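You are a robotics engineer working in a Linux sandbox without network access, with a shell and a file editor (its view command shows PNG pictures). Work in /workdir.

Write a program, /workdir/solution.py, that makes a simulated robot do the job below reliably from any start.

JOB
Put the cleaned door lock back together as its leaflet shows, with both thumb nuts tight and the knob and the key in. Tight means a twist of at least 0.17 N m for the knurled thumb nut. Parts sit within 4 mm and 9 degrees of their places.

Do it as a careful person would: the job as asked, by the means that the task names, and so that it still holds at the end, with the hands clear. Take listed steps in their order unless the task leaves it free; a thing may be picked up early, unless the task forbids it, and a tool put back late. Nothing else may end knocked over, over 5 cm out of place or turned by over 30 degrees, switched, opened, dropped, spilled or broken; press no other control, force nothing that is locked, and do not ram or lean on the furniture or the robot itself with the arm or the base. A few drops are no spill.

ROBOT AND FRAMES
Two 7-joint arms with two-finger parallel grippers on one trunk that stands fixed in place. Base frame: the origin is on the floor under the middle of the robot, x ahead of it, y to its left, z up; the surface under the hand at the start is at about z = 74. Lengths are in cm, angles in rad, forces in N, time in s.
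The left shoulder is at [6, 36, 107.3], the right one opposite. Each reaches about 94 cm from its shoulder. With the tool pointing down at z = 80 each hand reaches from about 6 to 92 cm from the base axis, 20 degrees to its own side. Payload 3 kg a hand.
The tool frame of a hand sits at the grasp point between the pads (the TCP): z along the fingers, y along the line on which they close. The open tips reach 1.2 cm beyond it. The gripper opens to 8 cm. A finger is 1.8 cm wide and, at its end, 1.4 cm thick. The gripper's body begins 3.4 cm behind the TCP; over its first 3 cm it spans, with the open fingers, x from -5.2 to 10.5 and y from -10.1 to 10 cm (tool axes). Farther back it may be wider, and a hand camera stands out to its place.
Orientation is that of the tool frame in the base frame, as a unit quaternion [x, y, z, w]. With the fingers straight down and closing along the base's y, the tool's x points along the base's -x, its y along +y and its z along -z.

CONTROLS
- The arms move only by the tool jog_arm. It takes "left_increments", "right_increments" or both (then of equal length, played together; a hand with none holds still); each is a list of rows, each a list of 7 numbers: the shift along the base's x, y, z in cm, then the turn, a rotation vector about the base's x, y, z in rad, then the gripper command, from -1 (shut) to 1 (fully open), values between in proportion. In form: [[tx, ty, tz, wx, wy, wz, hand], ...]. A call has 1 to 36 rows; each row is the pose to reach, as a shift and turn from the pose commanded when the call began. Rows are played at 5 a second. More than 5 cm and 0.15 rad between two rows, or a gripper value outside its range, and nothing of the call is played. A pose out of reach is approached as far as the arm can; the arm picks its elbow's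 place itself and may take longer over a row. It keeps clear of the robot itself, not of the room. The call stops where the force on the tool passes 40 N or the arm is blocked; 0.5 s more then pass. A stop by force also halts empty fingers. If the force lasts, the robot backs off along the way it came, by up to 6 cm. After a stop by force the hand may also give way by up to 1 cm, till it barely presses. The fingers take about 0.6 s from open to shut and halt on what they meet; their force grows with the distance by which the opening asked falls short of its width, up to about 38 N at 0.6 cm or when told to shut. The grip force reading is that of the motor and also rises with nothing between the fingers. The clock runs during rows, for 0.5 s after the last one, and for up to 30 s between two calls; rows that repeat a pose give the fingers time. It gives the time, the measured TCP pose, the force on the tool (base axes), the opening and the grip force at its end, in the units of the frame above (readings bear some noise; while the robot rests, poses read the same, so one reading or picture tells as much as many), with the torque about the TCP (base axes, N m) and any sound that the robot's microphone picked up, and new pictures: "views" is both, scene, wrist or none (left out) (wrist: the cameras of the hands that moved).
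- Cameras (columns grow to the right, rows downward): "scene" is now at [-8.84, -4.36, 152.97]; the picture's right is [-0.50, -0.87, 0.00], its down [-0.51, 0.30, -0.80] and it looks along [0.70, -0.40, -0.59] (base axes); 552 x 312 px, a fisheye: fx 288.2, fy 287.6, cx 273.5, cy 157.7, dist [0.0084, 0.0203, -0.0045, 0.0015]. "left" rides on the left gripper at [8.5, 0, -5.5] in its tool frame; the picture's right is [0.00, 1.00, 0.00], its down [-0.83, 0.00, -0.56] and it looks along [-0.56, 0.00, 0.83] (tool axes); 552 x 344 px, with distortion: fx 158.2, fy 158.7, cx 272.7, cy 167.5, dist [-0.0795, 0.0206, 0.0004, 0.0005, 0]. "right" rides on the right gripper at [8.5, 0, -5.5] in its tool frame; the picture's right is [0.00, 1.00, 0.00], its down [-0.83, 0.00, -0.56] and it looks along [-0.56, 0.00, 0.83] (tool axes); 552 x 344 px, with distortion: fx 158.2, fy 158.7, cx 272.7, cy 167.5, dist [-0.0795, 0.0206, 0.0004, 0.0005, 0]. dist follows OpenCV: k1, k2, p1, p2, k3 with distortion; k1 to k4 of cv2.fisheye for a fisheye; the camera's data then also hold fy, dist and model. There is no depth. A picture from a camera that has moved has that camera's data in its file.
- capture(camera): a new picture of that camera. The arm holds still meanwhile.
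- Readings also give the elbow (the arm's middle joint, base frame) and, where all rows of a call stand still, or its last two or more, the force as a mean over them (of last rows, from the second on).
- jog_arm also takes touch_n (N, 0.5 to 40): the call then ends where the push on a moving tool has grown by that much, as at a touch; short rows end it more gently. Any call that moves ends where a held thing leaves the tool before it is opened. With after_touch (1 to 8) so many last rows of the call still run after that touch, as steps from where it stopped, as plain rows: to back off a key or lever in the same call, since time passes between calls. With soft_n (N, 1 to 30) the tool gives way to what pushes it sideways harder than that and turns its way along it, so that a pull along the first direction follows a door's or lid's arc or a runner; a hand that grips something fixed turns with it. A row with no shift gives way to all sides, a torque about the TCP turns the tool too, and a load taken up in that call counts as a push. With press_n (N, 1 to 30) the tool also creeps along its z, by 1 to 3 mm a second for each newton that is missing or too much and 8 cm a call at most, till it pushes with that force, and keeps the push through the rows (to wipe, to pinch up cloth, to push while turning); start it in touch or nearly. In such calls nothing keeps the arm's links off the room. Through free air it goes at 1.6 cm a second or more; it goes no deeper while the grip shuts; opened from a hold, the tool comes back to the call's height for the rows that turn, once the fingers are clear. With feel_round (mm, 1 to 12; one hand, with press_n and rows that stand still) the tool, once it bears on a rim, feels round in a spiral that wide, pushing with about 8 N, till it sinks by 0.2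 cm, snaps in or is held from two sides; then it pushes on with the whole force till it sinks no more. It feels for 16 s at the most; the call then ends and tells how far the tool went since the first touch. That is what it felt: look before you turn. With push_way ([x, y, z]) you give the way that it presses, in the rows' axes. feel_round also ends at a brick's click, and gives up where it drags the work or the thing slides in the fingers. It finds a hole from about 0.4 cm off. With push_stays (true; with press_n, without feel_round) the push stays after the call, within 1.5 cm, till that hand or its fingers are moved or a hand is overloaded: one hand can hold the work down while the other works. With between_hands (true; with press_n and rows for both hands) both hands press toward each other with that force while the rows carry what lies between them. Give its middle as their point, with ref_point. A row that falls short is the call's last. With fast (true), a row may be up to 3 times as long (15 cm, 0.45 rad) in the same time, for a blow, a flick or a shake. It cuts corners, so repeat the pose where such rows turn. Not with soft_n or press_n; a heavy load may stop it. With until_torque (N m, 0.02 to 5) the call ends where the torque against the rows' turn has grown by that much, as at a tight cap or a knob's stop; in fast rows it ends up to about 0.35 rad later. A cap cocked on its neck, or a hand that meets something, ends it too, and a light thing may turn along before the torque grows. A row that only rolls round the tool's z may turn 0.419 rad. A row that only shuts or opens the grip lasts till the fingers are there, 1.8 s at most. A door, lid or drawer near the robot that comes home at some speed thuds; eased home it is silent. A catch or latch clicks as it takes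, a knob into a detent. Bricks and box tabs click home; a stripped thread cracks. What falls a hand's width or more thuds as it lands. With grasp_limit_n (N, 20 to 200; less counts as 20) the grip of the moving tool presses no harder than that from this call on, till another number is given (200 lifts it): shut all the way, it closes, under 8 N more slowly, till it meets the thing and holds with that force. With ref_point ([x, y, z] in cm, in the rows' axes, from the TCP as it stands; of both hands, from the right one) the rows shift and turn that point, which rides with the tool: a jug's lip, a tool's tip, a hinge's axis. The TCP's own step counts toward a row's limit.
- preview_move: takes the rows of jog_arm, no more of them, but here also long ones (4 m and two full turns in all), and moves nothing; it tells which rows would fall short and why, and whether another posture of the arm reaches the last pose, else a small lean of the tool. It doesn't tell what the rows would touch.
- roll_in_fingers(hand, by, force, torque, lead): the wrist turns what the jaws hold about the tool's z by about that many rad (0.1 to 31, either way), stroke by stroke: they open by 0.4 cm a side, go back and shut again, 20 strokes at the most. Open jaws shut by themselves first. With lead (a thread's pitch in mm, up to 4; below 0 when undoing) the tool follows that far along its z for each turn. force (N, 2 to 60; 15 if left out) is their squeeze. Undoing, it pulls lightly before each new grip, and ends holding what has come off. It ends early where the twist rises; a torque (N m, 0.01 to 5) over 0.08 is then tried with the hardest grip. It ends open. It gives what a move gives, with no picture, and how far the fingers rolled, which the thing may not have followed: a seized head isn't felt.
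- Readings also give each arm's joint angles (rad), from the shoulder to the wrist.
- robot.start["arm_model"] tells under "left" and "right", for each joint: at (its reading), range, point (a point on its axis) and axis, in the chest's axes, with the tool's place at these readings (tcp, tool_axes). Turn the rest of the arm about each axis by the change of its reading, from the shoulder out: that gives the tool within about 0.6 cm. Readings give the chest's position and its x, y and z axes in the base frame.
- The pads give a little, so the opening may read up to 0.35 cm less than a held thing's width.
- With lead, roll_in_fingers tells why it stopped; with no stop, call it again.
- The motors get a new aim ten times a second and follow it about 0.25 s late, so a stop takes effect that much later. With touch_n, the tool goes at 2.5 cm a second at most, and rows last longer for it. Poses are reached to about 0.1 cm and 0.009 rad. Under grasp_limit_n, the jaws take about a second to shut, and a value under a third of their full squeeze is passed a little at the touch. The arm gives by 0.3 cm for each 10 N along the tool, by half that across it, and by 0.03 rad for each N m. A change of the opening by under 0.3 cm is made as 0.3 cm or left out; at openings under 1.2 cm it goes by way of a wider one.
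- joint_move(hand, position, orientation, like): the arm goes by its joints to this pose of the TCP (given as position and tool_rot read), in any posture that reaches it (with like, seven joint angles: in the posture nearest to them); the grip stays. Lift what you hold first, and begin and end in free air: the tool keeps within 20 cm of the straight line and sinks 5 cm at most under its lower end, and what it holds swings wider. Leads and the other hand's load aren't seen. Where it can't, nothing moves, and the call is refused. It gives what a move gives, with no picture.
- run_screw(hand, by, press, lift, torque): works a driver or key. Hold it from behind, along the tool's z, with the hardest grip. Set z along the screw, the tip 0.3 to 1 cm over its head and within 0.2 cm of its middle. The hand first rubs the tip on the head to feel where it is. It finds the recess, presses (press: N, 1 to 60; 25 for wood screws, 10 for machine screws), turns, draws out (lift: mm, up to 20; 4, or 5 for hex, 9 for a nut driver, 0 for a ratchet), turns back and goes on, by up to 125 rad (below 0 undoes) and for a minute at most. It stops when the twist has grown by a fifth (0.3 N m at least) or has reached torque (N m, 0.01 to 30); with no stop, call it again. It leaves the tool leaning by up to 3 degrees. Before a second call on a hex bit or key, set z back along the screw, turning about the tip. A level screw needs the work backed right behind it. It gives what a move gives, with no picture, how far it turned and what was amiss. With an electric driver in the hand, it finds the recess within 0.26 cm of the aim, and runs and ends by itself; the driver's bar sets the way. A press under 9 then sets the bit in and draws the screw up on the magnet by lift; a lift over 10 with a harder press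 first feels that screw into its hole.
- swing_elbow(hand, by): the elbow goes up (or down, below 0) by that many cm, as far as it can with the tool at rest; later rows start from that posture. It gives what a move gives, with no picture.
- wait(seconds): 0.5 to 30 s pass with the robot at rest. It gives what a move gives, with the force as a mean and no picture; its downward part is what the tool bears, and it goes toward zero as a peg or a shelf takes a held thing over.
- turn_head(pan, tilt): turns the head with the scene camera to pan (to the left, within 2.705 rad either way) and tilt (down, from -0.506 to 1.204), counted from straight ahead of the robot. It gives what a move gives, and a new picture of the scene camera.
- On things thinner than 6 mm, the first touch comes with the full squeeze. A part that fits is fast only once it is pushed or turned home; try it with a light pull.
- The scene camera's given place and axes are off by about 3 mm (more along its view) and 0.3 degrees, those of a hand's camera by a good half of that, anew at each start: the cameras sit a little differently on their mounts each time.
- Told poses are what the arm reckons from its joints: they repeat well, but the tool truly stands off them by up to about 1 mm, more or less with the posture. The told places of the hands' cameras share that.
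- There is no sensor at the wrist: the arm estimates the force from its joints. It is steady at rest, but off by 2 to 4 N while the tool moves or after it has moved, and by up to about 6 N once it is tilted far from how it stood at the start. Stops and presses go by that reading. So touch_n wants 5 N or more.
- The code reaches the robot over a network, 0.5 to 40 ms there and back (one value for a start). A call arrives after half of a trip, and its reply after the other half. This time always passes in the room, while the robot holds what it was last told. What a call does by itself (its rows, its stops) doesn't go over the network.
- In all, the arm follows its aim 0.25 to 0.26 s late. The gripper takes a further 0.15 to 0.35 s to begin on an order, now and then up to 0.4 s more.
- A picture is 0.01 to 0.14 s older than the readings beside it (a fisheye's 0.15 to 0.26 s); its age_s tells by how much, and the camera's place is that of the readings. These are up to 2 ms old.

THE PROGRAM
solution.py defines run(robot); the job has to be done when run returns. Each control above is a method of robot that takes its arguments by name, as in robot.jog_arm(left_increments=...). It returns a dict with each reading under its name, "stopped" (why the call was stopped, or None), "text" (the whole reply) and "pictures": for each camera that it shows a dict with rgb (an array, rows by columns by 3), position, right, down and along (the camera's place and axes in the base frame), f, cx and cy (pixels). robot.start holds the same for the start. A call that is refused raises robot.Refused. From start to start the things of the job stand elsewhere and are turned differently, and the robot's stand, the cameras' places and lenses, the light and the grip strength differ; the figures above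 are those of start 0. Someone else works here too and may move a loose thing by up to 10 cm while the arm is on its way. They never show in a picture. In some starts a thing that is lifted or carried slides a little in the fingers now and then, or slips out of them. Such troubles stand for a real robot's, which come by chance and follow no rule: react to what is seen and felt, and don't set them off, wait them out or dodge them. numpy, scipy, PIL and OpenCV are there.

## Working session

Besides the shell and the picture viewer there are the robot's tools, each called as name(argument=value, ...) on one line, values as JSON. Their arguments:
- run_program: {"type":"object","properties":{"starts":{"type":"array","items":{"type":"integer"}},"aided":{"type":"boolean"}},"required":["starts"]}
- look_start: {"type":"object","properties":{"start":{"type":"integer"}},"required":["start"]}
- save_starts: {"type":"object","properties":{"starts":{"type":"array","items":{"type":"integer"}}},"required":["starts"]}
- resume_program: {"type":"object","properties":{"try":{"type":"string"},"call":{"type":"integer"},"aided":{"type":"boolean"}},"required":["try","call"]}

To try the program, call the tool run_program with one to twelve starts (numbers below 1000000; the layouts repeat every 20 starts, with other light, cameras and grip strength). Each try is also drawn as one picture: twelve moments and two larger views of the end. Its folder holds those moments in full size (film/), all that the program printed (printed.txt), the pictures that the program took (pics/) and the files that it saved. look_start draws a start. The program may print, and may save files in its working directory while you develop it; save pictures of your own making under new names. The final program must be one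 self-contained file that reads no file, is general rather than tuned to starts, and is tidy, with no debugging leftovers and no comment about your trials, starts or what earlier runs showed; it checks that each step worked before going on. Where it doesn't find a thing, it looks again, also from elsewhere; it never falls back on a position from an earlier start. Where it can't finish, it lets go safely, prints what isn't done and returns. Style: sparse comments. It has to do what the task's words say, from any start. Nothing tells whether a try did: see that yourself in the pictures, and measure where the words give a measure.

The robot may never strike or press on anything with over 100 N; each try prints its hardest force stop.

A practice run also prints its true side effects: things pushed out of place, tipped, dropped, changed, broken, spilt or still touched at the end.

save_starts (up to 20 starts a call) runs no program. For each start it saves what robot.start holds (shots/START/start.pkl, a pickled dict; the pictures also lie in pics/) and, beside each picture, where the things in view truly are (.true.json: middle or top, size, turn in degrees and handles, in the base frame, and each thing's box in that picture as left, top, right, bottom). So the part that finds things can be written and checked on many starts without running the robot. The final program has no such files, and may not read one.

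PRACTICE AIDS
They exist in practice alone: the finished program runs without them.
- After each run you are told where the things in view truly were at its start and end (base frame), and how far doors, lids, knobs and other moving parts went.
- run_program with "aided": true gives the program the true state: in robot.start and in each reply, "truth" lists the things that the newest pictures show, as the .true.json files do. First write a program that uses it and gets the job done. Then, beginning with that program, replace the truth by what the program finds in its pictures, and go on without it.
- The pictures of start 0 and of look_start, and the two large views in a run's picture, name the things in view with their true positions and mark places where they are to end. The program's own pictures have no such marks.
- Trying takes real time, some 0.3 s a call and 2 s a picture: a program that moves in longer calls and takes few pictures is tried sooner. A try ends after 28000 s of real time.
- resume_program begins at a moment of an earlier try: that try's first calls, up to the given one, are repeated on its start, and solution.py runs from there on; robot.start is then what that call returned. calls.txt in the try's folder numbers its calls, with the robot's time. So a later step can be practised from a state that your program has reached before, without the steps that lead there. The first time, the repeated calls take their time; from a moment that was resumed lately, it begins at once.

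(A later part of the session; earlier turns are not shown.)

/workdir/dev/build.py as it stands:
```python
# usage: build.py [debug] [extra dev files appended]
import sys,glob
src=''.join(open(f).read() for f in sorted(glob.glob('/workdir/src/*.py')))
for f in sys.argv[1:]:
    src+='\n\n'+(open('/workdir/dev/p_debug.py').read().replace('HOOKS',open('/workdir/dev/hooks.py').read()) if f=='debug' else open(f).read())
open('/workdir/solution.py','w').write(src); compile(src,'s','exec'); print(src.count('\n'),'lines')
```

```bash
cd /workdir && cat dev/t_ins.py; cat /tmp/s.py; cat dev/rec.py; cat dev/x_drop.py; cat dev/p_debug.py dev/hooks.py; ls runs; df -h /workdir | tail -1
```

```text
# re-runs inspect on recorded view groups; usage: t_ins.py runs mode(drop|normal) part-regex shard nshards [every]
from rec import *
import re
TN={'latch':'latch','follower':'follower','spring':'spring','dead bolt':'dead bolt','brass lever':'brass lever','copper lever':'copper lever','cover':'cover','knob':'knob','key':'key','first nut':'nut','second nut':'nut'}
jobs=[]
for f in sorted(g for r in sys.argv[1].split(',') for g in glob.glob(f'runs/{r}*/log.txt')):
    L=open(f).read().split('\n'); seen={}; dropped=None
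    for l in L:
        m=re.search(r'next_move \w+ (.*) cost',l)
        if m: cur=m[1]
        if 'DROP ' in l or 'left the tool' in l or 'slipped' in l: dropped=cur
        m=re.search(r'inspect v(\d+) (.*?) (ASTRAY )?(-?\d\.\d\d) .*true-est \[(.*?)\]',l)
        if m:
            k=(f.split('/')[1],m[2],int(m[1])); e=np.linalg.norm(np.array(m[5].split(),float))
            if k not in seen: seen[k]=[dropped==m[2],[]]
            seen[k][1].append((float(m[4]),e))
    jobs+=[(k,v[1]) for k,v in seen.items() if v[0]==(sys.argv[2]=='drop') and re.search(sys.argv[3],k[1])]
jobs=jobs[::int(sys.argv[6]) if len(sys.argv)>6 else 1]; R=None
for (run,name,i),old in jobs[int(sys.argv[4])::int(sys.argv[5])]:
    if R is None or run not in R.dir: R=Rec(run)
    S=R.scene(i+2); P=part(S,name); A=R.arm(i+2); V=R.views([i,i+1,i+2])
    T=[t for t in R.r[i+2]['truth'] if TN[name] in t['name'] and 'size' in t]
    if not T: continue
    C=[apply(inv(A.origin),t['centre']) for t in T]; j=np.argmin([np.linalg.norm(c-P.centre) for c in C]); d=np.linalg.norm((C[j]-P.centre)[:2])
    if d>(7 if sys.argv[2]=='drop' else 3) and d<99 and os.environ.get('FAR') is None: continue
    t=time.process_time(); pose,merit=S.inspect(P,V,sys.argv[2]=='drop'); e=min(np.linalg.norm(c-apply(pose,P.shape.centre)) for c in C)
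    print(f"{run[:3]}/{run[9:]} {name[:6]} v{i} d{d:.0f} z{C[j][2]:.1f} t{T[j].get('tilt',0)} old {' '.join('%.2f/%.1f'%o for o in old)} NEW {merit:.2f}/{e:.1f} t{np.degrees(angle(pose[:3,2],Z)):.0f} {time.process_time()-t:.0f}s{' <<<' if e>.45 else ''}",flush=True)
import sys; sys.path.insert(0,'dev')
from rec import *
R=Rec('026_start109'); 
for i0 in (184,199,214,229,208,298,388,478):
    ii=[i for i in range(i0-3,i0+12) if 'survey' in R.r[i]['tag']] if i0 not in (208,298,388,478) else list(range(i0,i0+6)); V=R.views(ii); S=R.scene(ii[-1]); P=part(S,'knob'); P.pose=frame((3,1,2.3))
    V=sorted(V,key=lambda v:np.linalg.norm(v.eye-[1,-2,4]))[:6]; pose,m=S.inspect(P,V,True); print(round(m,2),show(pose),apply(pose,KNOB.centre),R.true(ii[4],R.arm(ii[0]),'knob'))
import sys,time; sys.path.insert(0,'dev')
from lib import *
class Rec:
    def __init__(s,name):
        s.dir=sorted(glob.glob(f'runs/*{name}*'))[-1]; s.d=load(s.dir+'/rec.pkl'); s.r=s.d['views']
    def arm(s,i):
        a=FakeArm(s.r[i]['side']); a.origin,a.mount=s.r[i]['origin'],s.r[i]['mount']; a.offset=s.r[i].get('offset',np.eye(4)); a.sharpening=s.r[i].get('sharpening',0.); return a
    def recal(s):
        ii=[i for i in s.find('calibrate') if s.r[i]['side']=='right'][:6]; a=s.arm(ii[-1]+1); a.offset=np.eye(4); a.sharpening=0.; a.support=calibrate(a,[s.view(i,a) for i in ii],HOME,[]); return a
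    def true(s,i,a,name):
        return [(apply(inv(a.origin),t['centre']),t.get('yaw',0)+90) for t in s.r[i]['truth'] if name in t['name'] and 'size' in t]
    def view(s,i,arm=None):
        r=s.r[i]; pic=dict(r['pic']); pic['rgb']=cv2.imdecode(pic['rgb'],1)
        v=view_of(dict(r,pic=pic),arm or s.arm(i)); v.rec=r; return v
    def views(s,ii,at=None):
        a=s.arm(ii[-1] if at is None else at); return [s.view(i,a) for i in ii]
    def scene(s,i):
        S=Scene()
        for p,(pose,f) in zip(S.parts,s.r[i]['parts']): p.pose,p.fitted=pose,f
        if 'lock' in s.r[i]: S.lock=s.r[i]['lock']
        S.mark_surroundings(np.unpackbits(s.d['around'])[:np.prod(Heights.SIZE)].reshape(Heights.SIZE)>0)
        return S
    def find(s,tag): return [i for i,r in enumerate(s.r) if tag in r['tag']]
def part(S,n): return [p for p in S.parts if p.name.startswith(n)][0]
def robot_stub(n=0):
    class R: start=load(f'shots/{n}/start.pkl'); Refused=Exception
    return R
def bright(im): return (255*(im/255.)**.75).astype(np.uint8)
# harness: lets parts fall on their way, to practise the recovery; nuts are only set on
_PLAN={97:{'key':[.5],'first nut':[.9],'follower':[1.]},98:{'key':[.15],'knob':[1.],'brass lever':[1.]},83:{'key':[1.],'latch':[1.],'cover':[.5]},
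 96:{'key':[.8],'knob':[.5],'copper lever':[.9]},102:{'key':[.3],'dead bolt':[.9],'spring':[1.]},108:{'key':[.65],'cover':[1.],'second nut':[1.]},
 100:{'key':[.9],'knob':[.2],'latch':[.7]},105:{'key':[.05],'spring':[.8],'dead bolt':[.5]},109:{'key':[1.],'knob':[.8],'follower':[.8],'cover':[.85]}}.get(int(os.getcwd().split('start')[-1]),{})
_SKIP=set()
Scene.loose=property(lambda s:[p for p in s.parts if not p.fitted and p.name not in _SKIP])
_wrap(Worker,'travel',lambda *a,**k:None)
_follow=Arm.follow
def _f(s,poses,**o):
    F=_ST['F']
    if F and F.held is not None and _PLAN.get(F.held.name) and _ST['tag'].endswith('/travel') and np.linalg.norm((poses[-1]-poses[0])[:2,3])>2:
        f=_PLAN[F.held.name].pop(0); d=np.array([np.linalg.norm((p-poses[0])[:2,3]) for p in poses])
        _follow(s,poses[:1+np.argmax(d>=f*d[-1]-1e-6)],**o); log('DROP',F.held.name,f,_show(s.pose@F.in_hand))
        s.opening=min(8,s.width+1.5); _follow(s,[s.aim]*3); s.opening=0; _follow(s,[s.aim]*3)
        return 'DROPPED'
    return _follow(s,poses,**o)
Arm.follow=_f
def _tighten(s,nut): s.held=None; _SKIP.add(nut.name); return False
Fitter.tighten=_tighten
def _install(s,part):
    for _ in range(8):
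        try: s.advance(part)
        except (Trouble,ValueError) as t: print(t); log('->',t); part.sure=False; s.recover()
        if part.fitted or part.name in _SKIP: return
    print('GIVE UP',part.name); log('GIVE UP',part.name); _SKIP.add(part.name)
Fitter.install=_install
# dev wrapper: logs steps, keeps all views
import pickle,time,traceback,sys
np.set_printoptions(precision=2,suppress=True,linewidth=200)
_CAP=3600; import os; _LOG=open('log.txt','w'); _REC=[]; _T0=time.time(); _ST={'real':{},'fits':[],'n':0,'tag':'','truth':{},'t':0,'F':None}
def log(*a): print(f"[{_ST['n']} {_ST['t']:.0f}s]",*a,file=_LOG,flush=True)
def _show(pose): return f"{pose[:3,3]} yaw {np.degrees(np.arctan2(pose[1,0],pose[0,0])):.1f} tilt {np.degrees(angle(pose[:3,2],Z)):.1f}"
def _tw(t): return f"{t[:3]} {np.degrees(t[3:]).round(1)}"
_NAMES={'brass latch bolt':'latch','brass follower':'follower','coil spring':'spring','blued dead bolt':'dead bolt','brass lever':'brass lever','copper lever':'copper lever','black lock cover':'cover','brass door knob':'knob','old door key':'key','knurled thumb nut':'nut'}
def _true(part,near=None):
    F=_ST['F']; c=[t for t in _ST['truth'].get('last',[]) if _NAMES.get(t['name'],'?') in part.name and 'size' in t]
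    if not c: return 'no truth'
    near=part.centre if near is None else near
    t=min(c,key=lambda t:np.linalg.norm(apply(inv(F.right.origin),t['centre'])-near))
    return f"true-est {apply(inv(F.right.origin),t['centre'])-near} yaw {(t.get('yaw',0)+270)%360-180:.0f} tilt {t.get('tilt',0)}"
class _Robot:
    def __init__(s,r): s._r=r; s.start=r.start; s.Refused=r.Refused
    def __getattr__(s,k):
        f=getattr(s._r,k)
        def call(**kw):
            assert time.time()-_T0<_CAP,'time cap'
            _ST['n']+=1; t0=time.time(); o=f(**kw); _ST['real'][k]=_ST['real'].get(k,0)+time.time()-t0; _ST['t']=o.get('time_s',_ST['t'])
            _ST['grip']=o.get('right_grasp_force',_ST.get('grip'))
            if o.get('truth'): _ST['truth']['last']=o['truth']
            if o.get('stopped') and not ('changed by as much' in o['stopped'] and _ST['tag'].endswith('/step')) or k=='roll_in_fingers' or 'out of reach' in o['text'] or 'sound' in o['text'].lower() or 'feel_round' in kw: log('   !',k,' '.join(l for l in o['text'].split('\n') if not l.startswith(('left_','right_','time_s','chest','head','right joints','left joints'))).split('; the commanded pose')[0].replace('the force on the tool changed by as much as was asked','TOUCH')[:420])
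            return o
        return call
def _safe(f,*a,**k):
    try: return f(*a,**k)
    except Trouble: raise
    except Exception as e: log('HOOK',repr(e)); return None
def _wrap(cls,name,after=None,before=None):
    f=getattr(cls,name)
    def g(s,*a,**k):
        old=_ST['tag']; _ST['tag']=old+'/'+name; b=_safe(before,s,*a,**k) if before else None; t=time.process_time()
        try: r=f(s,*a,**k)
        except Trouble as e: log(name,'TROUBLE',e); raise
        finally: _ST['tag']=old
        m=_safe(after,s,r,b,*a,**k)
        if m is not None: log(name,m,f'({time.process_time()-t:.0f}s)' if time.process_time()-t>6 else '')
        return r
    setattr(cls,name,g)
_look=Arm.look
def _l(s):
    v=_look(s); F=_ST['F']
    _REC.append(dict(n=_ST['n'],tag=_ST['tag'],side=s.side,pose=s.told,w=s.width,origin=s.origin,mount=s.mount,offset=s.offset,sharpening=s.sharpening,joints=s.joints,truth=_ST['truth'].get('last'),
        pic=dict(rgb=cv2.imencode('.png',v.rgb)[1],dist=v.lens,f=v.focal[0],fy=v.focal[1],cx=v.middle[0],cy=v.middle[1],position=v.told[:3,3],right=v.told[:3,0],down=v.told[:3,1],along=v.told[:3,2]),
        parts=[(p.pose,p.fitted) for p in F.scene.parts],lock=F.scene.lock,gripped=F.gripped,held=F.held and F.held.name,in_hand=F.in_hand))
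    v.index=len(_REC)-1; return v
Arm.look=_l
_init=Worker.__init__
def _i(s,r): _init(s,r); _ST['F']=s
Worker.__init__=_i
HOOKS
_run=run
def run(robot):
    log(os.getcwd())
    try: _run(_Robot(robot))
    except Exception: log(traceback.format_exc()); print(traceback.format_exc()[-600:])
    log('END real %.0f cpu %.0f'%(time.time()-_T0,time.process_time()),{k:round(v) for k,v in _ST['real'].items()}); pickle.dump(dict(views=_REC,around=np.packbits(_ST['F'].scene.around)),open('rec.pkl','wb'))
def _c(v): return '['+' '.join(('%.2f'%x).replace('-0.00','0').replace('0.00','0').replace('0.','.',int(abs(x)<1)) for x in v)+']'
def _t(t): return _c(t[:3])+'('+' '.join('%.0f'%x for x in np.degrees(t[3:])).replace('-0','0')+')'
_fit=fit
def fit(*a,**k):
    r=_fit(*a,**k); _ST['fits']=_ST['fits'][-40:]+[r]; return r
def _clear(*a): _ST['fits']=[]
_wrap(Worker,'calibrate',lambda s,r,b:f"{s.arm.side} origin {_show(s.arm.origin)} mount {_t(twist_between(HOME,s.arm.mount))} off {s.arm.offset[1,3]:.2f} sup {_ST['fits'][-1][1]:.2f}")
_wrap(Worker,'survey',lambda s,r,b,*a:' '.join(f"{p.name[:3]}:{p.merit:.2f}@{p.centre[0]:.0f},{p.centre[1]:.0f}" for p in s.scene.loose))
_wrap(Scene,'inspect',lambda s,r,b,p,v,a=False:f"v{v[0].index} {p.name} {'ASTRAY ' if a else ''}{r[1]:.2f} {_show(r[0])} {_true(p,apply(r[0],p.shape.centre))}")
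_gone=Scene.gone
def _g(s,p,v):
    r=_gone(s,p,v)
    if r: log('GONE',p.name,_true(p))
    return r
Scene.gone=_g
_wrap(Arm,'swing_to',lambda s,r,b,p:f"q3 {b:.1f}->{s.joints[2]:.1f}" if abs(b-s.joints[2])>.7 else None,lambda s,p:s.joints[2])
_wrap(Planner,'next_move',lambda s,r,b,p:f"{r.arm.side} {r.part.name} cost {r.cost:.1f} open {r.opening:.1f} lean {np.degrees(angle((r.pose@r.grip.tool)[:3,2],-Z)):.0f} -> {'lock' if r.goal is None else _show(r.goal)}")
_wrap(Fitter,'grip',lambda s,r,b,m:f"{m.part.name} v{len(_REC)-1} {_ST['fits'][-1][1]:.2f} w {s.arm.width:.2f}/{m.grip.width} F {_ST['grip']} hold {_c((s.in_hand@m.grip.holding)[:3,3])}")
def _inh(s,p,q): return _t(np.r_[apply(p,s.held.shape.centre)-apply(q,s.held.shape.centre),rotvec(p@inv(q))])
def _hf(s): return _ST['fits'][-1:]*7 if s.held.shape is SPRING else _ST['fits'][-(11 if s.held.shape is COVER else 7):]
_wrap(Fitter,'lift',lambda s,r,b,p:None)
_wrap(Fitter,'check_hold',lambda s,r,b,over_lock=0:f"v{r.index} {max(f[1] for f in _hf(s)[:-6]):.2f}/{max(f[1] for f in _hf(s)[-6:]):.2f} {_inh(s,s.in_hand,b)}{' SLID' if s.gripped is not b else ''}",lambda s,**k:_clear() or s.gripped)
_wrap(Fitter,'check_case',lambda s,r,b,v:f"{len(_ST['fits'])}:{_ST['fits'][-1][1]:.2f} {_t(twist_between(b,s.scene.lock))}",lambda s,v:_clear() or s.scene.lock)
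_wrap(Fitter,'step',lambda s,r,b,t,st,f=7:f"{'touch' if r else 'down'} {(s.arm.pose-t)[2,3]:.2f} F {_c(s.arm.force)}" if st<.2 else None)
def _yaw(p): return np.degrees(np.arctan2(*-p[1::-1,0]))
_wrap(Fitter,'insert',lambda s,r,b,p,i:f"{p.name} short {(s.arm.pose@s.in_hand-(s.scene.place(p) if i else p.stand))[2,3]:.2f} camera yaw {_yaw(s.arm.pose)+180:.0f}")
_wrap(Fitter,'tighten',lambda s,r,b,p:None if r else f"FAILED z {s.arm.pose[2,3]-b:.2f}",lambda s,p:s.arm.pose[2,3])
_mv=Arm.move
def _m(s,*a,**k):
    r=_mv(s,*a,**k); _ST.setdefault('tq',[]).append((s.torque[2],s.force[2],s.pose[2,3])); return r
Arm.move=_m
def _nutyaw(p):
    F=_ST['F']; T=[t for t in _ST['truth'].get('last',[]) if 'size' in t]; n=[t for t in T if 'nut' in t['name']]; c=[t for t in T if t['name'].endswith('cover')]
    if not n or not c or p.shape is not NUT: return ''
    n=min(n,key=lambda t:np.linalg.norm(apply(inv(F.right.origin),t['centre'])-F.scene.place(p)[:3,3])); return f"nutyaw {(n['yaw']-c[0]['yaw'])%360:.0f}"
_wrap(Fitter,'bear_down',lambda s,r,b,p:f"{r} rolled {p.rolled:.1f} fit {_ST['fits'][-1][1]:.2f} off {_c((_ST['fits'][-1][0]-b)[:2,3])} z {_ST['tq'][-3][2]:.2f} F {_ST['tq'][-3][1]:.0f} {_ST['tq'][-2][1]:.0f} Tz {_ST['tq'][-2][0]:.2f} {_nutyaw(p)}",lambda s,p:s.arm.pose)
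for _n in ('feel_in','turn_in','rock'): _wrap(Fitter,_n,lambda s,r,b,*a:f"{r} {_t(twist_between(b,s.arm.pose))} F {_c(s.arm.force)}",lambda s,*a:s.arm.pose)
def _off(s,o,pose): P=s.place(o); pose=o.nearest(pose,P); return _t(np.r_[apply(pose,o.shape.centre)-apply(P,o.shape.centre),rotvec(pose@inv(P))])
def _seat(s,r,b,p,v):
    f=_ST['fits']; m=f"{p.name[:3]}{'*'*(len(v)>3)} {'ok' if r else 'BAD'} {max(x[1] for x in f[:-2]):.2f}/{max(x[1] for x in f[-2:]):.2f}{_off(s,p,p.pose)}"
    _ST.setdefault('seat',[]).append(m)
_wrap(Scene,'check_seat',_seat,_clear)
_wrap(Scene,'follow_lock',lambda s,r,b,*a:_ST.update(ls=max(f[1] for f in _ST['fits'][-5:])))
def _caseyaw():
    c=[t for t in _ST['truth'].get('last',[]) if 'case' in t['name'] and 'size' in t]
    if not c: return ''
    F=_ST['F']; return f"case te {_c((apply(inv(F.right.origin),c[0]['centre'])-F.scene.lock[:3,3])[:2])} {c[0]['yaw']+90:.0f}"
_wrap(Fitter,'verify',lambda s,r,b,p:f"v{len(_REC)-3} {(_ST['seat'] or ['LOST'])[-1]} {_true(p)} lock {_ST['ls']:.2f} {_t(twist_between(HOME,s.scene.lock))} {_caseyaw()} {_nutyaw(p)}\n      others "+' '.join(_ST['seat'][:-1]),lambda s,p:_ST.update(seat=[]))
_wrap(Fitter,'recover',lambda s,r,b:'')
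002_start1
003_start1
004_start6
005_start0
006_start0
007_start26
008_start20
008_start21
008_start22
008_start23
008_start24
008_start25
008_start27
008_start28
008_start29
008_start30
009_start31
009_start32
009_start33
009_start34
009_start36
009_start37
009_start38
009_start39
010_start20
011_start22
012_start22
013_start22
013_start29
013_start32
014_start41
014_start45
014_start48
014_start51
014_start53
014_start57
015_start41
015_start45
015_start48
015_start51
015_start53
015_start57
016_start57
017_start57
018_start57
019_start57
020_start57
021_start57
022_start0
023_start60
023_start62
023_start69
024_start63
024_start64
024_start65
024_start66
024_start67
024_start73
024_start74
024_start76
024_start79
025_start80
025_start81
025_start82
025_start88
025_start89
025_start90
025_start91
025_start92
025_start95
026_start100
026_start102
026_start105
026_start108
026_start109
026_start83
026_start96
026_start97
026_start98
/dev/vda        252G  6.8G   75G   9% /
```

```bash
cd /workdir && diff -r src_026 src
```

```text
diff -r src_026/c_w_search.py src/c_w_search.py
26,27c26,30
<     def search(self, shape, ground, allowed, count, lifts):
<         """Likely poses of the shape, the best first. ground gives the height under points; the shape may lie lifts over it."""
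---
>     def search(self, shape, ground, allowed, count, lifts, toppled):
>         """Likely poses of the shape, the best first.
> 
>         ground gives the height under points, and the shape may lie lifts over it; toppled is the chance that it isn't upright.
>         """
35c38,39
<         turns = turns * Rotation.from_rotvec(odd[:, None] * rng.normal(size=(count, 3)) * rng.choice([0.4, 1.5], (count, 1)))
---
>         sides = np.pi / 2 * rng.choice([X, -X, Y, -Y, 2 * X], count) * (rng.random((count, 1)) < toppled)
>         turns = turns * Rotation.from_rotvec(0.4 * odd[:, None] * rng.normal(size=(count, 3))) * Rotation.from_rotvec(sides)
41c45
<             return self.match(shape, axes, centres) - 0.06 * spots[:, 2] - 0.06 * odd - ~allowed(centres), centres
---
>             return self.match(shape, axes, centres) - 0.06 * (spots[:, 2] + (odd | sides.any(1))) - ~allowed(centres), centres
46c50
<             new_turns = Rotation.from_rotvec(spin) * turns
---
>             new_turns, pivots = Rotation.from_rotvec(spin) * turns, rng.choice(shape.probes[0], count)
47a52
>             new_spots += (turns.apply(pivots) - new_turns.apply(pivots)) * [1, 1, 0]
54a60,68
> 
>     def swivel(self, shape, pose, head, count=20000):
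>         """The likeliest poses that leave the shape's head about where it is, some of them upside down."""
>         axes = Rotation.random(count, 0).as_matrix()
>         origins = apply(pose, head) - axes @ head
>         inverted = axes[:, 2, 2] < -0.97
>         origins[inverted] += np.random.default_rng(0).normal(0, 0.5, (inverted.sum(), 3))
>         order = np.argsort(-self.match(shape, axes, origins + axes @ shape.centre))
>         return [frame(origins[i], axes[i]) for i in (*order[:8], *order[inverted[order]][:4])]
diff -r src_026/e_parts.py src/e_parts.py
143c143
<              stand=(*KEY_HOLDER, 0), least=0.5),
---
>              stand=(*KEY_HOLDER, 0), least=0.68),
diff -r src_026/f_scene.py src/f_scene.py
26,27c26,27
<             size = 2 * round(margin / self.CELL) + 1
<             self.widened[margin] = cv2.dilate(self.values, cv2.getStructuringElement(cv2.MORPH_ELLIPSE, (size, size)))
---
>             disk = cv2.getStructuringElement(cv2.MORPH_ELLIPSE, (2 * round(abs(margin) / self.CELL) + 1,) * 2)
>             self.widened[margin] = (cv2.dilate if margin > 0 else cv2.erode)(self.values, disk)
124a125
>         solid = self.bare.adding([(HOLDERS, HOME), *self.things(*[p for p in self.parts if p.tall or not p.fitted])])
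134c135,136
<             sunk = max(0, -self.bare.gap(apply(pose, shape.skin)) - 0.15)
---
>             skin, likely = apply(pose, shape.skin), part.on_stand(pose) or astray and self.sits(part, pose)
>             sunk = max(0, -self.bare.gap(skin) - 0.15) + 3 * np.mean(skin[:, 2] < solid.at(skin, -0.3) - 0.4) * (not likely)
136,137c138,139
<             shown = max((view.sees(apply(pose, shape.skin[:60]), near).mean() for view in seeing), default=0)
<             likely = part.on_stand(pose) or astray and self.sits(part, pose)
---
>             top = apply(pose, shape.centre + shape.probes[0][np.argsort(shape.probes[1] @ pose[2, :3])[-50:]])
>             shown = np.any([view.sees(top, near) for view in seeing], 0).mean()
139c141
<             return pose, support + 0.5 * colour + 0.15 * likely - sunk - 2 * max(0, 0.4 - shown) - barred
---
>             return pose, support + 0.5 * colour + 0.15 * likely - sunk - 1.2 * max(0, 0.85 - shown) - barred
144c146
<         for pose in hull.search(shape, self.bare.at, allowed, 800 if wide else 300 * effort, lifts):
---
>         for pose in hull.search(shape, self.bare.at, allowed, 800 if wide else 300 * effort, lifts, 0.3 + 0.3 * astray):
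150a153,154
>         if part.tall and not part.on_stand(best[0]):
>             best = max([best, *map(refined, hull.swivel(shape, best[0], Z * (shape.high[2] - 1.2)))], key=SCORE)
diff -r src_026/g_worker.py src/g_worker.py
94c94
<             return camera_at(centre * [1, 1, 0] + Z * 14.5 - turn(Z * bearing) @ X * radius, yaw)
---
>             return camera_at(np.r_[centre[:2], max(14.5, 2 * whole[:, 2].max())] - turn(Z * bearing) @ X * radius, yaw)
150c150
<             pose, merit = scene.inspect(part, views)
---
>             pose, merit = scene.inspect(part, views, part.astray)
diff -r src_026/h_fitter.py src/h_fitter.py
339c339
<             part.pose, part.astray, self.held = shifted(pose, -Z * pose[2, 3]), True, None
---
>             part.pose, part.astray, self.held = shifted(pose, Z * (RIM * part.tall - pose[2, 3])), True, None
```

```bash
cd /workdir && python dev/build.py && (for k in 0 1; do timeout 560 python dev/t_ins.py 024,025 normal . $k 2 2 > tmp/n$k.txt 2>&1 & done; wait); cat tmp/n0.txt tmp/n1.txt | sort | awk '{print}' | cut -c1-110; cat dev/lib.py
```

```text
1974 lines
024/63 copper v36 d0 z1.2 t0 old 1.20/0.1 NEW 1.20/0.1 t0 2s
024/63 cover v104 d0 z2.9 t2 old 0.51/0.1 0.39/0.3 0.68/0.3 NEW 0.51/0.1 t3 3s
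024/63 cover v130 d0 z2.8 t0 old 0.46/0.2 0.41/0.1 0.63/0.4 NEW 0.46/0.2 t3 3s
024/63 dead b v16 d0 z0.8 t0 old 1.04/0.1 NEW 1.04/0.1 t0 3s
024/63 follow v56 d0 z0.8 t0 old 1.03/0.1 NEW 1.03/0.1 t0 2s
024/63 follow v64 d0 z0.8 t0 old 1.02/0.0 NEW 1.02/0.0 t0 2s
024/63 key v162 d0 z3.4 t0 old 0.83/0.1 NEW 0.67/0.1 t0 2s
024/63 knob v261 d0 z1.0 t61 old 0.82/0.2 NEW 0.82/0.2 t60 4s
024/63 knob v291 d2 z3.9 t71 old 0.21/2.4 0.17/1.1 0.62/1.2 NEW 0.18/1.8 t52 5s <<<
024/63 knob v310 d0 z3.8 t71 old 0.42/0.1 0.47/0.1 0.74/0.1 NEW 0.31/0.1 t72 5s
024/63 knob v322 d0 z3.8 t71 old 0.39/0.1 0.38/0.1 0.69/0.1 NEW 0.28/0.1 t72 4s
024/63 knob v339 d1 z4.2 t65 old 0.72/1.4 NEW 0.72/1.8 t0 2s <<<
024/63 knob v80 d0 z3.2 t0 old 0.85/0.1 NEW 0.83/0.1 t0 4s
024/64 brass  v31 d0 z1.2 t0 old 1.04/0.1 NEW 1.04/0.1 t0 2s
024/64 cover v108 d0 z1.7 t0 old 1.18/0.1 NEW 1.18/0.1 t0 3s
024/64 dead b v16 d0 z0.8 t0 old 1.07/0.1 NEW 1.07/0.1 t0 2s
024/64 key v145 d0 z3.4 t0 old 0.92/0.1 NEW 0.81/0.1 t0 2s
024/64 latch v68 d0 z0.8 t0 old 1.10/0.1 NEW 1.10/0.1 t0 3s
024/64 second v129 d0 z0.0 t17 old 1.08/0.2 NEW 1.08/0.1 t14 1s
024/64 spring v88 d0 z0.6 t0 old 0.88/0.1 NEW 0.83/0.1 t0 3s
024/65 copper v36 d0 z1.2 t0 old 1.29/0.0 NEW 1.29/0.0 t0 2s
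024/65 dead b v16 d0 z0.8 t0 old 1.09/0.0 NEW 1.09/0.0 t0 2s
024/65 first  v109 d0 z0.6 t0 old 1.07/0.1 NEW 1.06/0.1 t0 2s
024/65 follow v56 d0 z-0.1 t90 old 1.01/0.1 NEW 1.01/0.1 t93 1s
024/65 follow v72 d0 z0.8 t0 old 1.10/0.1 NEW 1.10/0.1 t0 2s
024/65 knob v146 d0 z3.5 t0 old 1.19/0.2 NEW 1.15/0.1 t0 2s
024/65 knob v85 d0 z3.2 t0 old 0.89/0.1 NEW 0.90/0.1 t0 4s
024/65 second v125 d0 z0.6 t0 old 1.00/0.1 NEW 1.00/0.1 t0 2s
024/66 brass  v26 d0 z1.2 t0 old 1.01/0.1 NEW 1.01/0.1 t0 2s
024/66 cover v86 d0 z1.7 t0 old 1.19/0.1 NEW 1.19/0.1 t0 2s
024/66 key v136 d0 z3.4 t0 old 0.89/0.1 NEW 0.83/0.1 t0 2s
024/66 latch v46 d0 z0.8 t0 old 1.14/0.1 NEW 1.14/0.1 t0 3s
024/66 second v120 d0 z0.6 t0 old 1.10/0.1 NEW 1.08/0.1 t0 1s
024/66 spring v71 d0 z0.1 t34 old 0.72/0.2 NEW 0.70/0.2 t18 2s
024/67 brass  v31 d0 z1.2 t0 old 1.23/0.1 NEW 1.23/0.1 t0 2s
024/67 cover v97 d0 z1.7 t0 old 1.13/0.1 NEW 1.13/0.1 t0 3s
024/67 dead b v16 d0 z0.3 t23 old 0.86/0.0 NEW 0.86/0.0 t23 2s
024/67 follow v68 d0 z0.8 t0 old 1.08/0.1 NEW 1.08/0.1 t0 2s
024/67 knob v155 d0 z3.5 t0 old 1.06/0.1 NEW 1.00/0.1 t0 3s
024/67 latch v51 d0 z0.8 t0 old 1.06/0.1 NEW 1.06/0.1 t0 3s
024/67 second v134 d0 z0.6 t0 old 1.07/0.1 NEW 1.07/0.1 t0 2s
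024/73 brass  v26 d0 z1.2 t0 old 1.12/0.1 NEW 1.12/0.1 t0 2s
024/73 cover v108 d0 z0.7 t0 old 1.09/0.1 NEW 1.09/0.1 t0 3s
024/73 cover v80 d0 z1.7 t0 old 1.19/0.1 NEW 1.19/0.1 t0 3s
024/73 knob v166 d0 z3.2 t0 old 0.89/0.1 NEW 0.90/0.1 t0 5s
024/73 latch v46 d0 z0.8 t0 old 1.08/0.1 NEW 1.08/0.1 t0 3s
024/73 second v145 d0 z0.6 t0 old 1.07/0.1 NEW 1.08/0.1 t3 2s
024/73 spring v67 d0 z-0.3 t0 old 0.66/0.5 NEW 0.83/0.0 t0 3s
024/74 copper v43 d0 z1.2 t0 old 1.22/0.1 NEW 1.22/0.1 t0 2s
024/74 cover v92 d0 z1.7 t0 old 1.12/0.2 NEW 1.12/0.2 t0 2s
024/74 follow v63 d0 z0.8 t0 old 1.03/0.2 NEW 1.03/0.2 t0 2s
024/74 key v129 d0 z3.4 t0 old 0.81/0.1 NEW 0.78/0.1 t1 2s
024/74 knob v19 d0 z3.2 t0 old 0.73/0.1 NEW 0.73/0.1 t0 4s
024/74 second v113 d0 z0.1 t47 old 0.86/0.2 NEW 0.86/0.2 t44 1s
024/74 spring v78 d0 z0.6 t0 old 0.73/0.2 NEW 0.73/0.2 t0 3s
024/76 copper v36 d0 z1.3 t0 old 1.23/0.2 NEW 1.23/0.2 t0 2s
024/76 dead b v16 d0 z0.9 t0 old 1.06/0.2 NEW 1.06/0.2 t0 2s
024/76 follow v66 d0 z0.4 t39 old 1.04/0.1 NEW 1.04/0.1 t38 1s
024/76 spring v107 d0 z0.7 t0 old 0.75/0.1 NEW 0.75/0.1 t0 3s
024/76 spring v121 d0 z0.7 t0 old 0.81/0.1 NEW 0.81/0.1 t0 3s
024/76 spring v81 d0 z0.7 t0 old 0.76/0.1 NEW 0.76/0.1 t0 3s
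024/76 spring v95 d0 z0.7 t0 old 0.79/0.2 NEW 0.79/0.2 t0 3s
024/79 copper v36 d0 z1.2 t0 old 1.22/0.1 NEW 1.22/0.1 t0 2s
024/79 dead b v16 d0 z0.8 t0 old 1.14/0.1 NEW 1.14/0.1 t0 2s
024/79 first  v101 d0 z0.6 t0 old 1.06/0.2 NEW 1.06/0.2 t0 2s
024/79 key v133 d0 z3.4 t0 old 0.90/0.1 NEW 0.81/0.1 t1 2s
024/79 second v117 d0 z0.1 t41 old 0.84/0.1 NEW 0.86/0.1 t44 1s
024/79 spring v81 d0 z0.6 t0 old 0.88/0.1 NEW 0.88/0.1 t0 3s
025/80 copper v45 d0 z1.3 t0 old 1.21/0.1 NEW 1.21/0.1 t0 2s
025/80 dead b v16 d0 z0.9 t0 old 1.01/0.1 NEW 1.01/0.1 t0 2s
025/80 first  v120 d0 z0.7 t0 old 1.01/0.1 NEW 1.01/0.1 t0 2s
025/80 follow v78 d0 z0.9 t0 old 1.05/0.1 NEW 1.05/0.1 t0 2s
025/80 knob v157 d1 z1.6 t72 old 0.85/0.2 NEW 0.86/0.2 t71 4s
025/80 latch v60 d0 z0.9 t0 old 1.01/0.1 NEW 1.01/0.1 t0 3s
025/80 second v136 d0 z0.7 t0 old 1.02/0.1 NEW 1.02/0.1 t0 2s
025/80 spring v100 d0 z0.7 t0 old 0.74/0.1 NEW 0.74/0.1 t0 3s
025/81 brass  v33 d0 z1.2 t0 old 1.13/0.2 NEW 1.13/0.2 t0 2s
025/81 cover v90 d0 z1.7 t0 old 1.15/0.1 NEW 1.15/0.1 t0 3s
025/81 dead b v16 d0 z0.8 t0 old 0.95/0.2 NEW 0.95/0.2 t0 2s
025/81 first  v105 d0 z0.6 t0 old 0.96/0.2 NEW 0.96/0.2 t0 1s
025/81 follow v70 d0 z0.8 t0 old 0.95/0.0 NEW 0.95/0.0 t0 1s
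025/81 key v127 d0 z3.4 t0 old 0.91/0.2 NEW 0.89/0.2 t0 2s
025/81 latch v53 d0 z0.6 t21 old 0.97/0.1 NEW 0.97/0.1 t22 2s
025/82 brass  v33 d0 z1.1 t0 old 1.19/0.1 NEW 1.19/0.1 t0 2s
025/82 cover v142 d0 z1.6 t0 old 1.00/0.3 NEW 1.00/0.3 t0 3s
025/82 dead b v16 d0 z0.7 t0 old 0.91/0.2 NEW 0.91/0.2 t0 2s
025/82 latch v53 d0 z0.7 t0 old 1.01/0.2 NEW 1.01/0.2 t0 3s
025/82 spring v101 d0 z0.5 t0 old 0.66/0.1 NEW 0.66/0.1 t0 3s
025/82 spring v110 d0 z0.5 t0 old 0.61/0.3 NEW 0.61/0.3 t0 3s
025/82 spring v122 d0 z0.5 t0 old 0.57/0.2 NEW 0.58/0.1 t0 3s
025/82 spring v93 d0 z0.5 t0 old 0.66/0.1 NEW 0.66/0.1 t0 3s
025/88 brass  v26 d0 z1.2 t0 old 1.26/0.1 NEW 1.26/0.1 t0 2s
025/88 cover v107 d0 z1.7 t0 old 1.22/0.1 NEW 1.22/0.1 t0 3s
025/88 key v164 d0 z3.8 t0 old 0.36/0.4 0.41/0.1 0.57/0.1 NEW 0.36/0.5 t2 4s <<<
025/88 knob v149 d3 z0.6 t72 old 0.89/0.1 NEW 0.93/0.1 t73 4s
025/88 latch v46 d0 z0.8 t0 old 1.08/0.1 NEW 1.08/0.1 t0 3s
025/88 second v128 d0 z0.6 t0 old 0.99/0.1 NEW 0.99/0.1 t0 2s
025/88 spring v76 d0 z0.6 t0 old 0.76/0.1 NEW 0.77/0.1 t1 3s
025/89 brass  v27 d0 z1.2 t0 old 1.34/0.1 NEW 1.34/0.1 t0 2s
025/89 cover v82 d0 z1.7 t0 old 1.23/0.1 NEW 1.23/0.1 t0 3s
025/89 knob v124 d0 z3.2 t0 old 0.90/0.1 NEW 0.90/0.1 t0 4s
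025/89 latch v47 d0 z0.8 t0 old 1.09/0.1 NEW 1.09/0.1 t0 3s
025/89 second v103 d0 z0.6 t0 old 1.04/0.1 NEW 1.04/0.1 t3 1s
025/89 spring v67 d0 z0.6 t0 old 0.99/0.1 NEW 0.99/0.1 t2 3s
025/90 brass  v27 d0 z1.2 t0 old 1.28/0.1 NEW 1.28/0.1 t0 2s
025/90 copper v41 d0 z1.2 t0 old 1.27/0.1 NEW 1.27/0.1 t0 2s
025/90 cover v96 d0 z1.7 t0 old 1.18/0.1 NEW 1.18/0.1 t0 3s
025/90 knob v138 d0 z3.2 t0 old 0.84/0.0 NEW 0.84/0.0 t0 5s
025/90 latch v55 d0 z0.8 t0 old 1.03/0.1 NEW 1.03/0.1 t0 3s
025/90 second v117 d0 z0.6 t0 old 1.00/0.1 NEW 1.00/0.1 t0 2s
025/90 spring v76 d0 z0.6 t0 old 0.64/0.1 NEW 0.64/0.1 t0 3s
025/91 brass  v45 d0 z1.1 t0 old 1.17/0.0 NEW 1.17/0.0 t0 2s
025/91 dead b v29 d0 z0.7 t0 old 1.04/0.0 NEW 1.04/0.0 t0 2s
025/91 first  v120 d0 z0.5 t0 old 0.94/0.1 NEW 0.94/0.1 t0 2s
025/91 follow v80 d0 z0.7 t0 old 1.06/0.1 NEW 1.06/0.1 t0 2s
025/91 key v159 d0 z3.3 t0 old 0.83/0.1 NEW 0.77/0.1 t0 2s
025/91 latch v65 d0 z0.7 t0 old 1.02/0.1 NEW 1.02/0.1 t0 3s
025/91 second v143 d0 z0.0 t47 old 0.73/0.1 NEW 0.73/0.1 t50 1s
025/91 spring v97 d0 z0.5 t33 old 0.81/0.0 NEW 0.76/0.1 t0 3s
025/92 brass  v35 d0 z0.2 t0 old 1.01/0.1 NEW 1.01/0.1 t0 2s
025/92 dead b v16 d0 z0.8 t0 old 0.89/0.1 NEW 0.89/0.1 t0 2s
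025/92 first  v95 d0 z0.6 t0 old 0.97/0.1 NEW 0.97/0.1 t0 1s
025/92 key v127 d0 z3.4 t0 old 0.76/0.0 NEW 0.65/0.0 t0 2s
025/92 latch v55 d0 z0.8 t0 old 0.96/0.1 NEW 0.96/0.1 t0 3s
025/92 second v111 d0 z0.6 t0 old 0.97/0.1 NEW 0.97/0.1 t0 2s
025/92 spring v75 d0 z0.6 t0 old 0.62/0.3 NEW 0.62/0.3 t0 3s
025/95 copper v36 d0 z1.2 t0 old 1.33/0.0 NEW 1.33/0.0 t0 2s
025/95 dead b v16 d0 z0.8 t0 old 1.06/0.1 NEW 1.06/0.1 t0 2s
025/95 first  v93 d0 z0.6 t0 old 1.04/0.1 NEW 1.04/0.1 t0 1s
025/95 key v129 d0 z3.4 t0 old 0.90/0.1 NEW 0.84/0.1 t0 2s
025/95 knob v49 d0 z3.2 t0 old 0.87/0.1 NEW 0.86/0.1 t0 4s
025/95 spring v73 d0 z0.6 t0 old 0.77/0.1 NEW 0.77/0.1 t2 3s
import glob,os
_d=os.path.dirname(os.path.abspath(__file__))
for _f in sorted(glob.glob(_d+'/../src/*.py')): exec(compile(open(_f).read(),_f,'exec'))
import pickle
def load(f): return pickle.load(open(f,'rb'))
def save(f,im): cv2.imwrite(f,np.ascontiguousarray(im[...,::-1]) if im.ndim==3 else im)
def up(im,k): return cv2.resize(im,None,fx=k,fy=k,interpolation=cv2.INTER_CUBIC)
def sheet(ims,per):
    h=max(i.shape[0] for i in ims); w=max(i.shape[1] for i in ims)
    ims=[np.pad(i,((0,h-i.shape[0]),(0,w-i.shape[1]),(0,0))) for i in ims]; ims+=[ims[0]*0]*(-len(ims)%per)
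    return np.vstack([np.hstack(ims[i:i+per]) for i in range(0,len(ims),per)])
np.set_printoptions(precision=3,suppress=True,linewidth=160)
class FakeArm:
    def __init__(s,side='right'): s.mount=np.eye(4); s.offset=np.eye(4); s.sharpening=0.; s.side=side; s.origin=np.eye(4)
def view_of(rec,arm):
    arm.told=rec['pose'] if 'pose' in rec else frame(rec['p'],rec['R']); arm.width=rec['w']
    v=View(rec['pic'],arm); v.truth=rec.get('truth'); return v
def overlay(v,items,half=(45,35),k=4,others=(),at=None):
    """items: [(shape,pose)]"""
    m=np.round(v.project(apply(items[0][1],items[0][0].centre) if at is None else at)); m=np.clip(m,0,[551,343])
    im=up(cv2.getRectSubPix(v.rgb,(2*half[0],2*half[1]),(m[0]+.5,m[1]+.5)),k); im=(255*(im/255.)**.75).astype(np.uint8)
    for (shape,pose),c in zip(items,[(255,0,0),(0,255,255),(255,0,255),(0,255,0)]*5):
        pts,_=v.outline(shape,pose,[o for o in list(others)+list(items) if o[1] is not pose])
        for p in v.project(apply(pose,pts))[::2]:
            cv2.circle(im,tuple(np.int32(((p-m-.5+np.array(half))*k-.5+k/2-k/2)*16)),9,c,-1,cv2.LINE_AA,4)
    return im
def show(pose):
    z=pose[:3,2]; return f"{pose[:3,3]} yaw {np.degrees(np.arctan2(pose[1,0],pose[0,0])):.1f} tilt {np.degrees(angle(z,Z)):.1f}"
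def bright(im): return (255*(im/255.)**.75).astype(np.uint8)
```

```bash
cd /workdir && grep -E "left the tool|slipped|not in the fingers|has slid|SLID" runs/02[456]*/log.txt | cut -c1-170 | sed 's/runs\///; s/log.txt//' | grep -v "^026" ; echo; grep -c "grip " runs/02[45]*/log.txt | awk -F: '{s+=$2} END {print s}'; cat dev/crop.py dev/lg.sh
```

```text
024_start63/:[62 138s] check_hold v20 0.39/0.56 [-.01 .05 -.34](0 -4 0) SLID 
024_start63/:[68 153s] check_hold v21 0.25/0.57 [.01 -.07 .21](0 3 1) SLID 
024_start63/:[181 354s] check_hold v51 0.26/0.44 [.10 -.03 .39](0 6 0) SLID 
024_start63/:[418 811s] check_hold v112 0.23/0.53 [-.08 -.02 .36](0 0 0) SLID 
024_start63/:[456 892s] check_hold v124 0.21/0.61 [-.04 -.01 .35](0 0 0) SLID 
024_start63/:[497 972s] check_hold v137 0.23/0.59 [-.06 -.01 .37](0 0 0) SLID 
024_start63/:[1233 2727s] check_hold TROUBLE the knob has slid in the fingers
024_start63/:[1233 2727s] lift TROUBLE the knob has slid in the fingers
024_start63/:[1267 2795s] check_hold TROUBLE the knob has slid in the fingers
024_start63/:[1267 2795s] lift TROUBLE the knob has slid in the fingers
024_start63/:[1273 2809s] check_hold TROUBLE the knob has slid in the fingers
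024_start63/:[1273 2809s] insert TROUBLE the knob has slid in the fingers
024_start63/:[1297 2861s] check_hold v349 0.57/0.60 [.01 -.04 -.02](21 0 18) SLID 
024_start63/:[1338 2963s] check_hold v352 0.41/0.43 [-.10 -.07 .14](2 -6 0) SLID 
024_start63/:[1396 3099s] check_hold v358 0.26/0.43 [-.03 -.03 -.24](0 -12 0) SLID 
024_start64/:[125 236s]    ! jog_arm stopped in row 7 (right hand): the held thing left the tool
024_start64/:[125 236s] insert TROUBLE the right arm was stopped on its way: stopped in row 7 (right hand): the held thing left the tool
024_start64/:[243 425s] check_hold v74 0.42/0.57 [.12 0 .40](0 6 0) SLID 
024_start64/:[306 529s] check_hold TROUBLE the spring has slid in the fingers
024_start64/:[306 529s] lift TROUBLE the spring has slid in the fingers
024_start64/:[333 570s]    ! jog_arm stopped in row 1 (right hand): the held thing left the tool
024_start64/:[333 570s] insert TROUBLE the right arm was stopped on its way: stopped in row 1 (right hand): the held thing left the tool
024_start66/:[170 308s]    ! jog_arm stopped in row 2 (right hand): the held thing left the tool
024_start66/:[170 308s] insert TROUBLE the right arm was stopped on its way: stopped in row 2 (right hand): the held thing left the tool
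024_start66/:[267 478s] check_hold TROUBLE the spring has slid in the fingers
024_start66/:[267 478s] lift TROUBLE the spring has slid in the fingers
024_start66/:[327 584s]    ! jog_arm stopped in row 7 (right hand): the held thing left the tool
024_start66/:[327 584s] step TROUBLE the cover slipped out
024_start66/:[327 584s] lift TROUBLE the cover slipped out
024_start66/:[572 1319s]    ! jog_arm stopped in row 9 (right hand): the held thing left the tool
024_start66/:[572 1319s] insert TROUBLE the right arm was stopped on its way: stopped in row 9 (right hand): the held thing left the tool
024_start67/:[61 136s] check_hold TROUBLE the dead bolt has slid in the fingers
024_start67/:[61 136s] lift TROUBLE the dead bolt has slid in the fingers
024_start67/:[94 202s] check_hold v26 0.45/0.60 [.03 .03 .24](0 2 0) SLID 
024_start67/:[412 766s]    ! jog_arm stopped in row 5 (right hand): the held thing left the tool
024_start73/:[67 147s] check_hold v21 0.35/0.53 [-.01 -.03 -.29](0 -3 0) SLID 
024_start73/:[347 625s] check_hold TROUBLE the spring has slid in the fingers
024_start73/:[347 625s] insert TROUBLE the spring has slid in the fingers
024_start73/:[350 638s]    ! jog_arm stopped in row 24 (right hand): the held thing left the tool
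024_start73/:[375 697s] check_hold TROUBLE the spring has slid in the fingers
024_start73/:[375 697s] lift TROUBLE the spring has slid in the fingers
024_start74/:[97 199s] check_hold v28 0.46/0.58 [-.01 .02 -.40](0 -5 0) SLID 
024_start74/:[99 201s] check_hold v29 0.44/0.62 [0 -.01 .26](0 3 0) SLID 
024_start74/:[437 951s] check_hold TROUBLE the second nut has slid in the fingers
024_start74/:[437 951s] lift TROUBLE the second nut has slid in the fingers
024_start74/:[549 1255s] check_hold v143 0.29/0.43 [.16 -.02 -.13](0 4 0) SLID 
024_start76/:[200 362s] check_hold v62 0.24/0.73 [.07 -.01 -.18](0 9 0) SLID 
024_start76/:[367 666s] check_hold TROUBLE the spring has slid in the fingers
024_start76/:[367 666s] lift TROUBLE the spring has slid in the fingers
024_start76/:[501 876s] check_hold TROUBLE the spring has slid in the fingers
024_start76/:[501 876s] lift TROUBLE the spring has slid in the fingers
024_start76/:[528 919s]    ! jog_arm stopped in row 8 (right hand): the held thing left the tool
024_start76/:[528 919s] insert TROUBLE the right arm was stopped on its way: stopped in row 8 (right hand): the held thing left the tool
025_start80/:[221 408s] check_hold v67 0.26/0.53 [.03 -.03 -.12](0 -8 0) SLID 
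025_start80/:[225 413s] check_hold v68 0.27/0.54 [-.03 -.02 -.05](0 -6 0) SLID 
025_start80/:[230 419s] check_hold v69 0.47/0.63 [.04 0 -.03](0 -4 0) SLID 
025_start80/:[568 1296s] check_hold TROUBLE the knob is not in the fingers as it was taken
025_start80/:[568 1296s] lift TROUBLE the knob is not in the fingers as it was taken
025_start81/:[240 419s] check_hold v65 0.30/0.48 [.02 .01 -.17](0 -15 0) SLID 
025_start81/:[247 427s] check_hold v66 0.28/0.52 [-.07 .03 .23](0 -4 0) SLID 
025_start82/:[192 359s] check_hold v58 0.30/0.56 [.01 0 .54](0 4 0) SLID 
025_start82/:[228 422s]    ! jog_arm stopped in row 13 (right hand): the held thing left the tool
025_start82/:[228 422s] insert TROUBLE the right arm was stopped on its way: stopped in row 13 (right hand): the held thing left the tool
025_start82/:[278 524s]    ! jog_arm stopped in row 15 (right hand): the held thing left the tool
025_start82/:[386 715s] check_hold TROUBLE the spring is not in the fingers as it was taken
025_start82/:[386 715s] lift TROUBLE the spring is not in the fingers as it was taken
025_start82/:[412 760s] check_hold TROUBLE the spring has slid in the fingers
025_start82/:[412 760s] lift TROUBLE the spring has slid in the fingers
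025_start88/:[202 360s]    ! jog_arm stopped in row 5 (right hand): the held thing left the tool
025_start88/:[280 479s] check_hold TROUBLE the spring has slid in the fingers
025_start88/:[280 479s] lift TROUBLE the spring has slid in the fingers
025_start89/:[241 400s] check_hold TROUBLE the spring has slid in the fingers
025_start89/:[241 400s] lift TROUBLE the spring has slid in the fingers
025_start90/:[226 382s] check_hold v62 0.31/0.48 [.02 -.02 -.14](0 -9 0) SLID 
025_start90/:[294 491s] check_hold TROUBLE the spring has slid in the fingers
025_start90/:[294 491s] insert TROUBLE the spring has slid in the fingers
025_start91/:[360 578s] check_hold TROUBLE the spring has slid in the fingers
025_start91/:[360 578s] insert TROUBLE the spring has slid in the fingers
025_start95/:[62 141s] check_hold v20 0.35/0.67 [.03 -.01 .34](0 3 0) SLID 
025_start95/:[381 825s] check_hold TROUBLE the second nut has slid in the fingers
025_start95/:[381 825s] lift TROUBLE the second nut has slid in the fingers
025_start95/:[384 829s]    ! jog_arm stopped in row 7 (right hand): the held thing left the tool

287
from rec import *
# usage: crop.py run k half_w half_h per idx[@x,y,z]... ; default centre = tool point
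R=Rec(sys.argv[1]); k=float(sys.argv[2]); w,h,per=map(int,sys.argv[3:6]); ims=[]
for a in sys.argv[6:]:
    i,*at=a.split('@'); v=R.view(int(i)); p=np.array(eval(at[0]),float) if at else apply(v.tool,[0,0,1.2])
    m=np.clip(v.project(p),[w,h],[551-w,343-h]); im=bright(up(cv2.getRectSubPix(v.rgb,(2*w,2*h),tuple(map(float,m))),k)).copy(); cv2.putText(im,i,(3,14),0,.5,(255,0,0),1); ims.append(im)
save('tmp/a.png',sheet(ims,per))
#!/bin/bash
# usage: lg.sh run [from-regex] [count] [exclude-regex]   (first match only)
f=$(ls -d /workdir/runs/*$1* | tail -1)/log.txt
n=$(grep -n -m1 -E "${2:-.}" $f | cut -d: -f1)
tail -n +$n $f | grep -v -E "${4:-^$}" | head -${3:-40} | sed -E 's/jog_arm stopped in row ([0-9]+) \(right hand\): TOUCH/T\1/; s/ [0-9]+s\]/]/; s/ +/ /g; s/true-est/te/; s/-0\.0 /0 /g; s/the right arm was stopped on its way/WAY/' | cut -c1-${W:-170}
```

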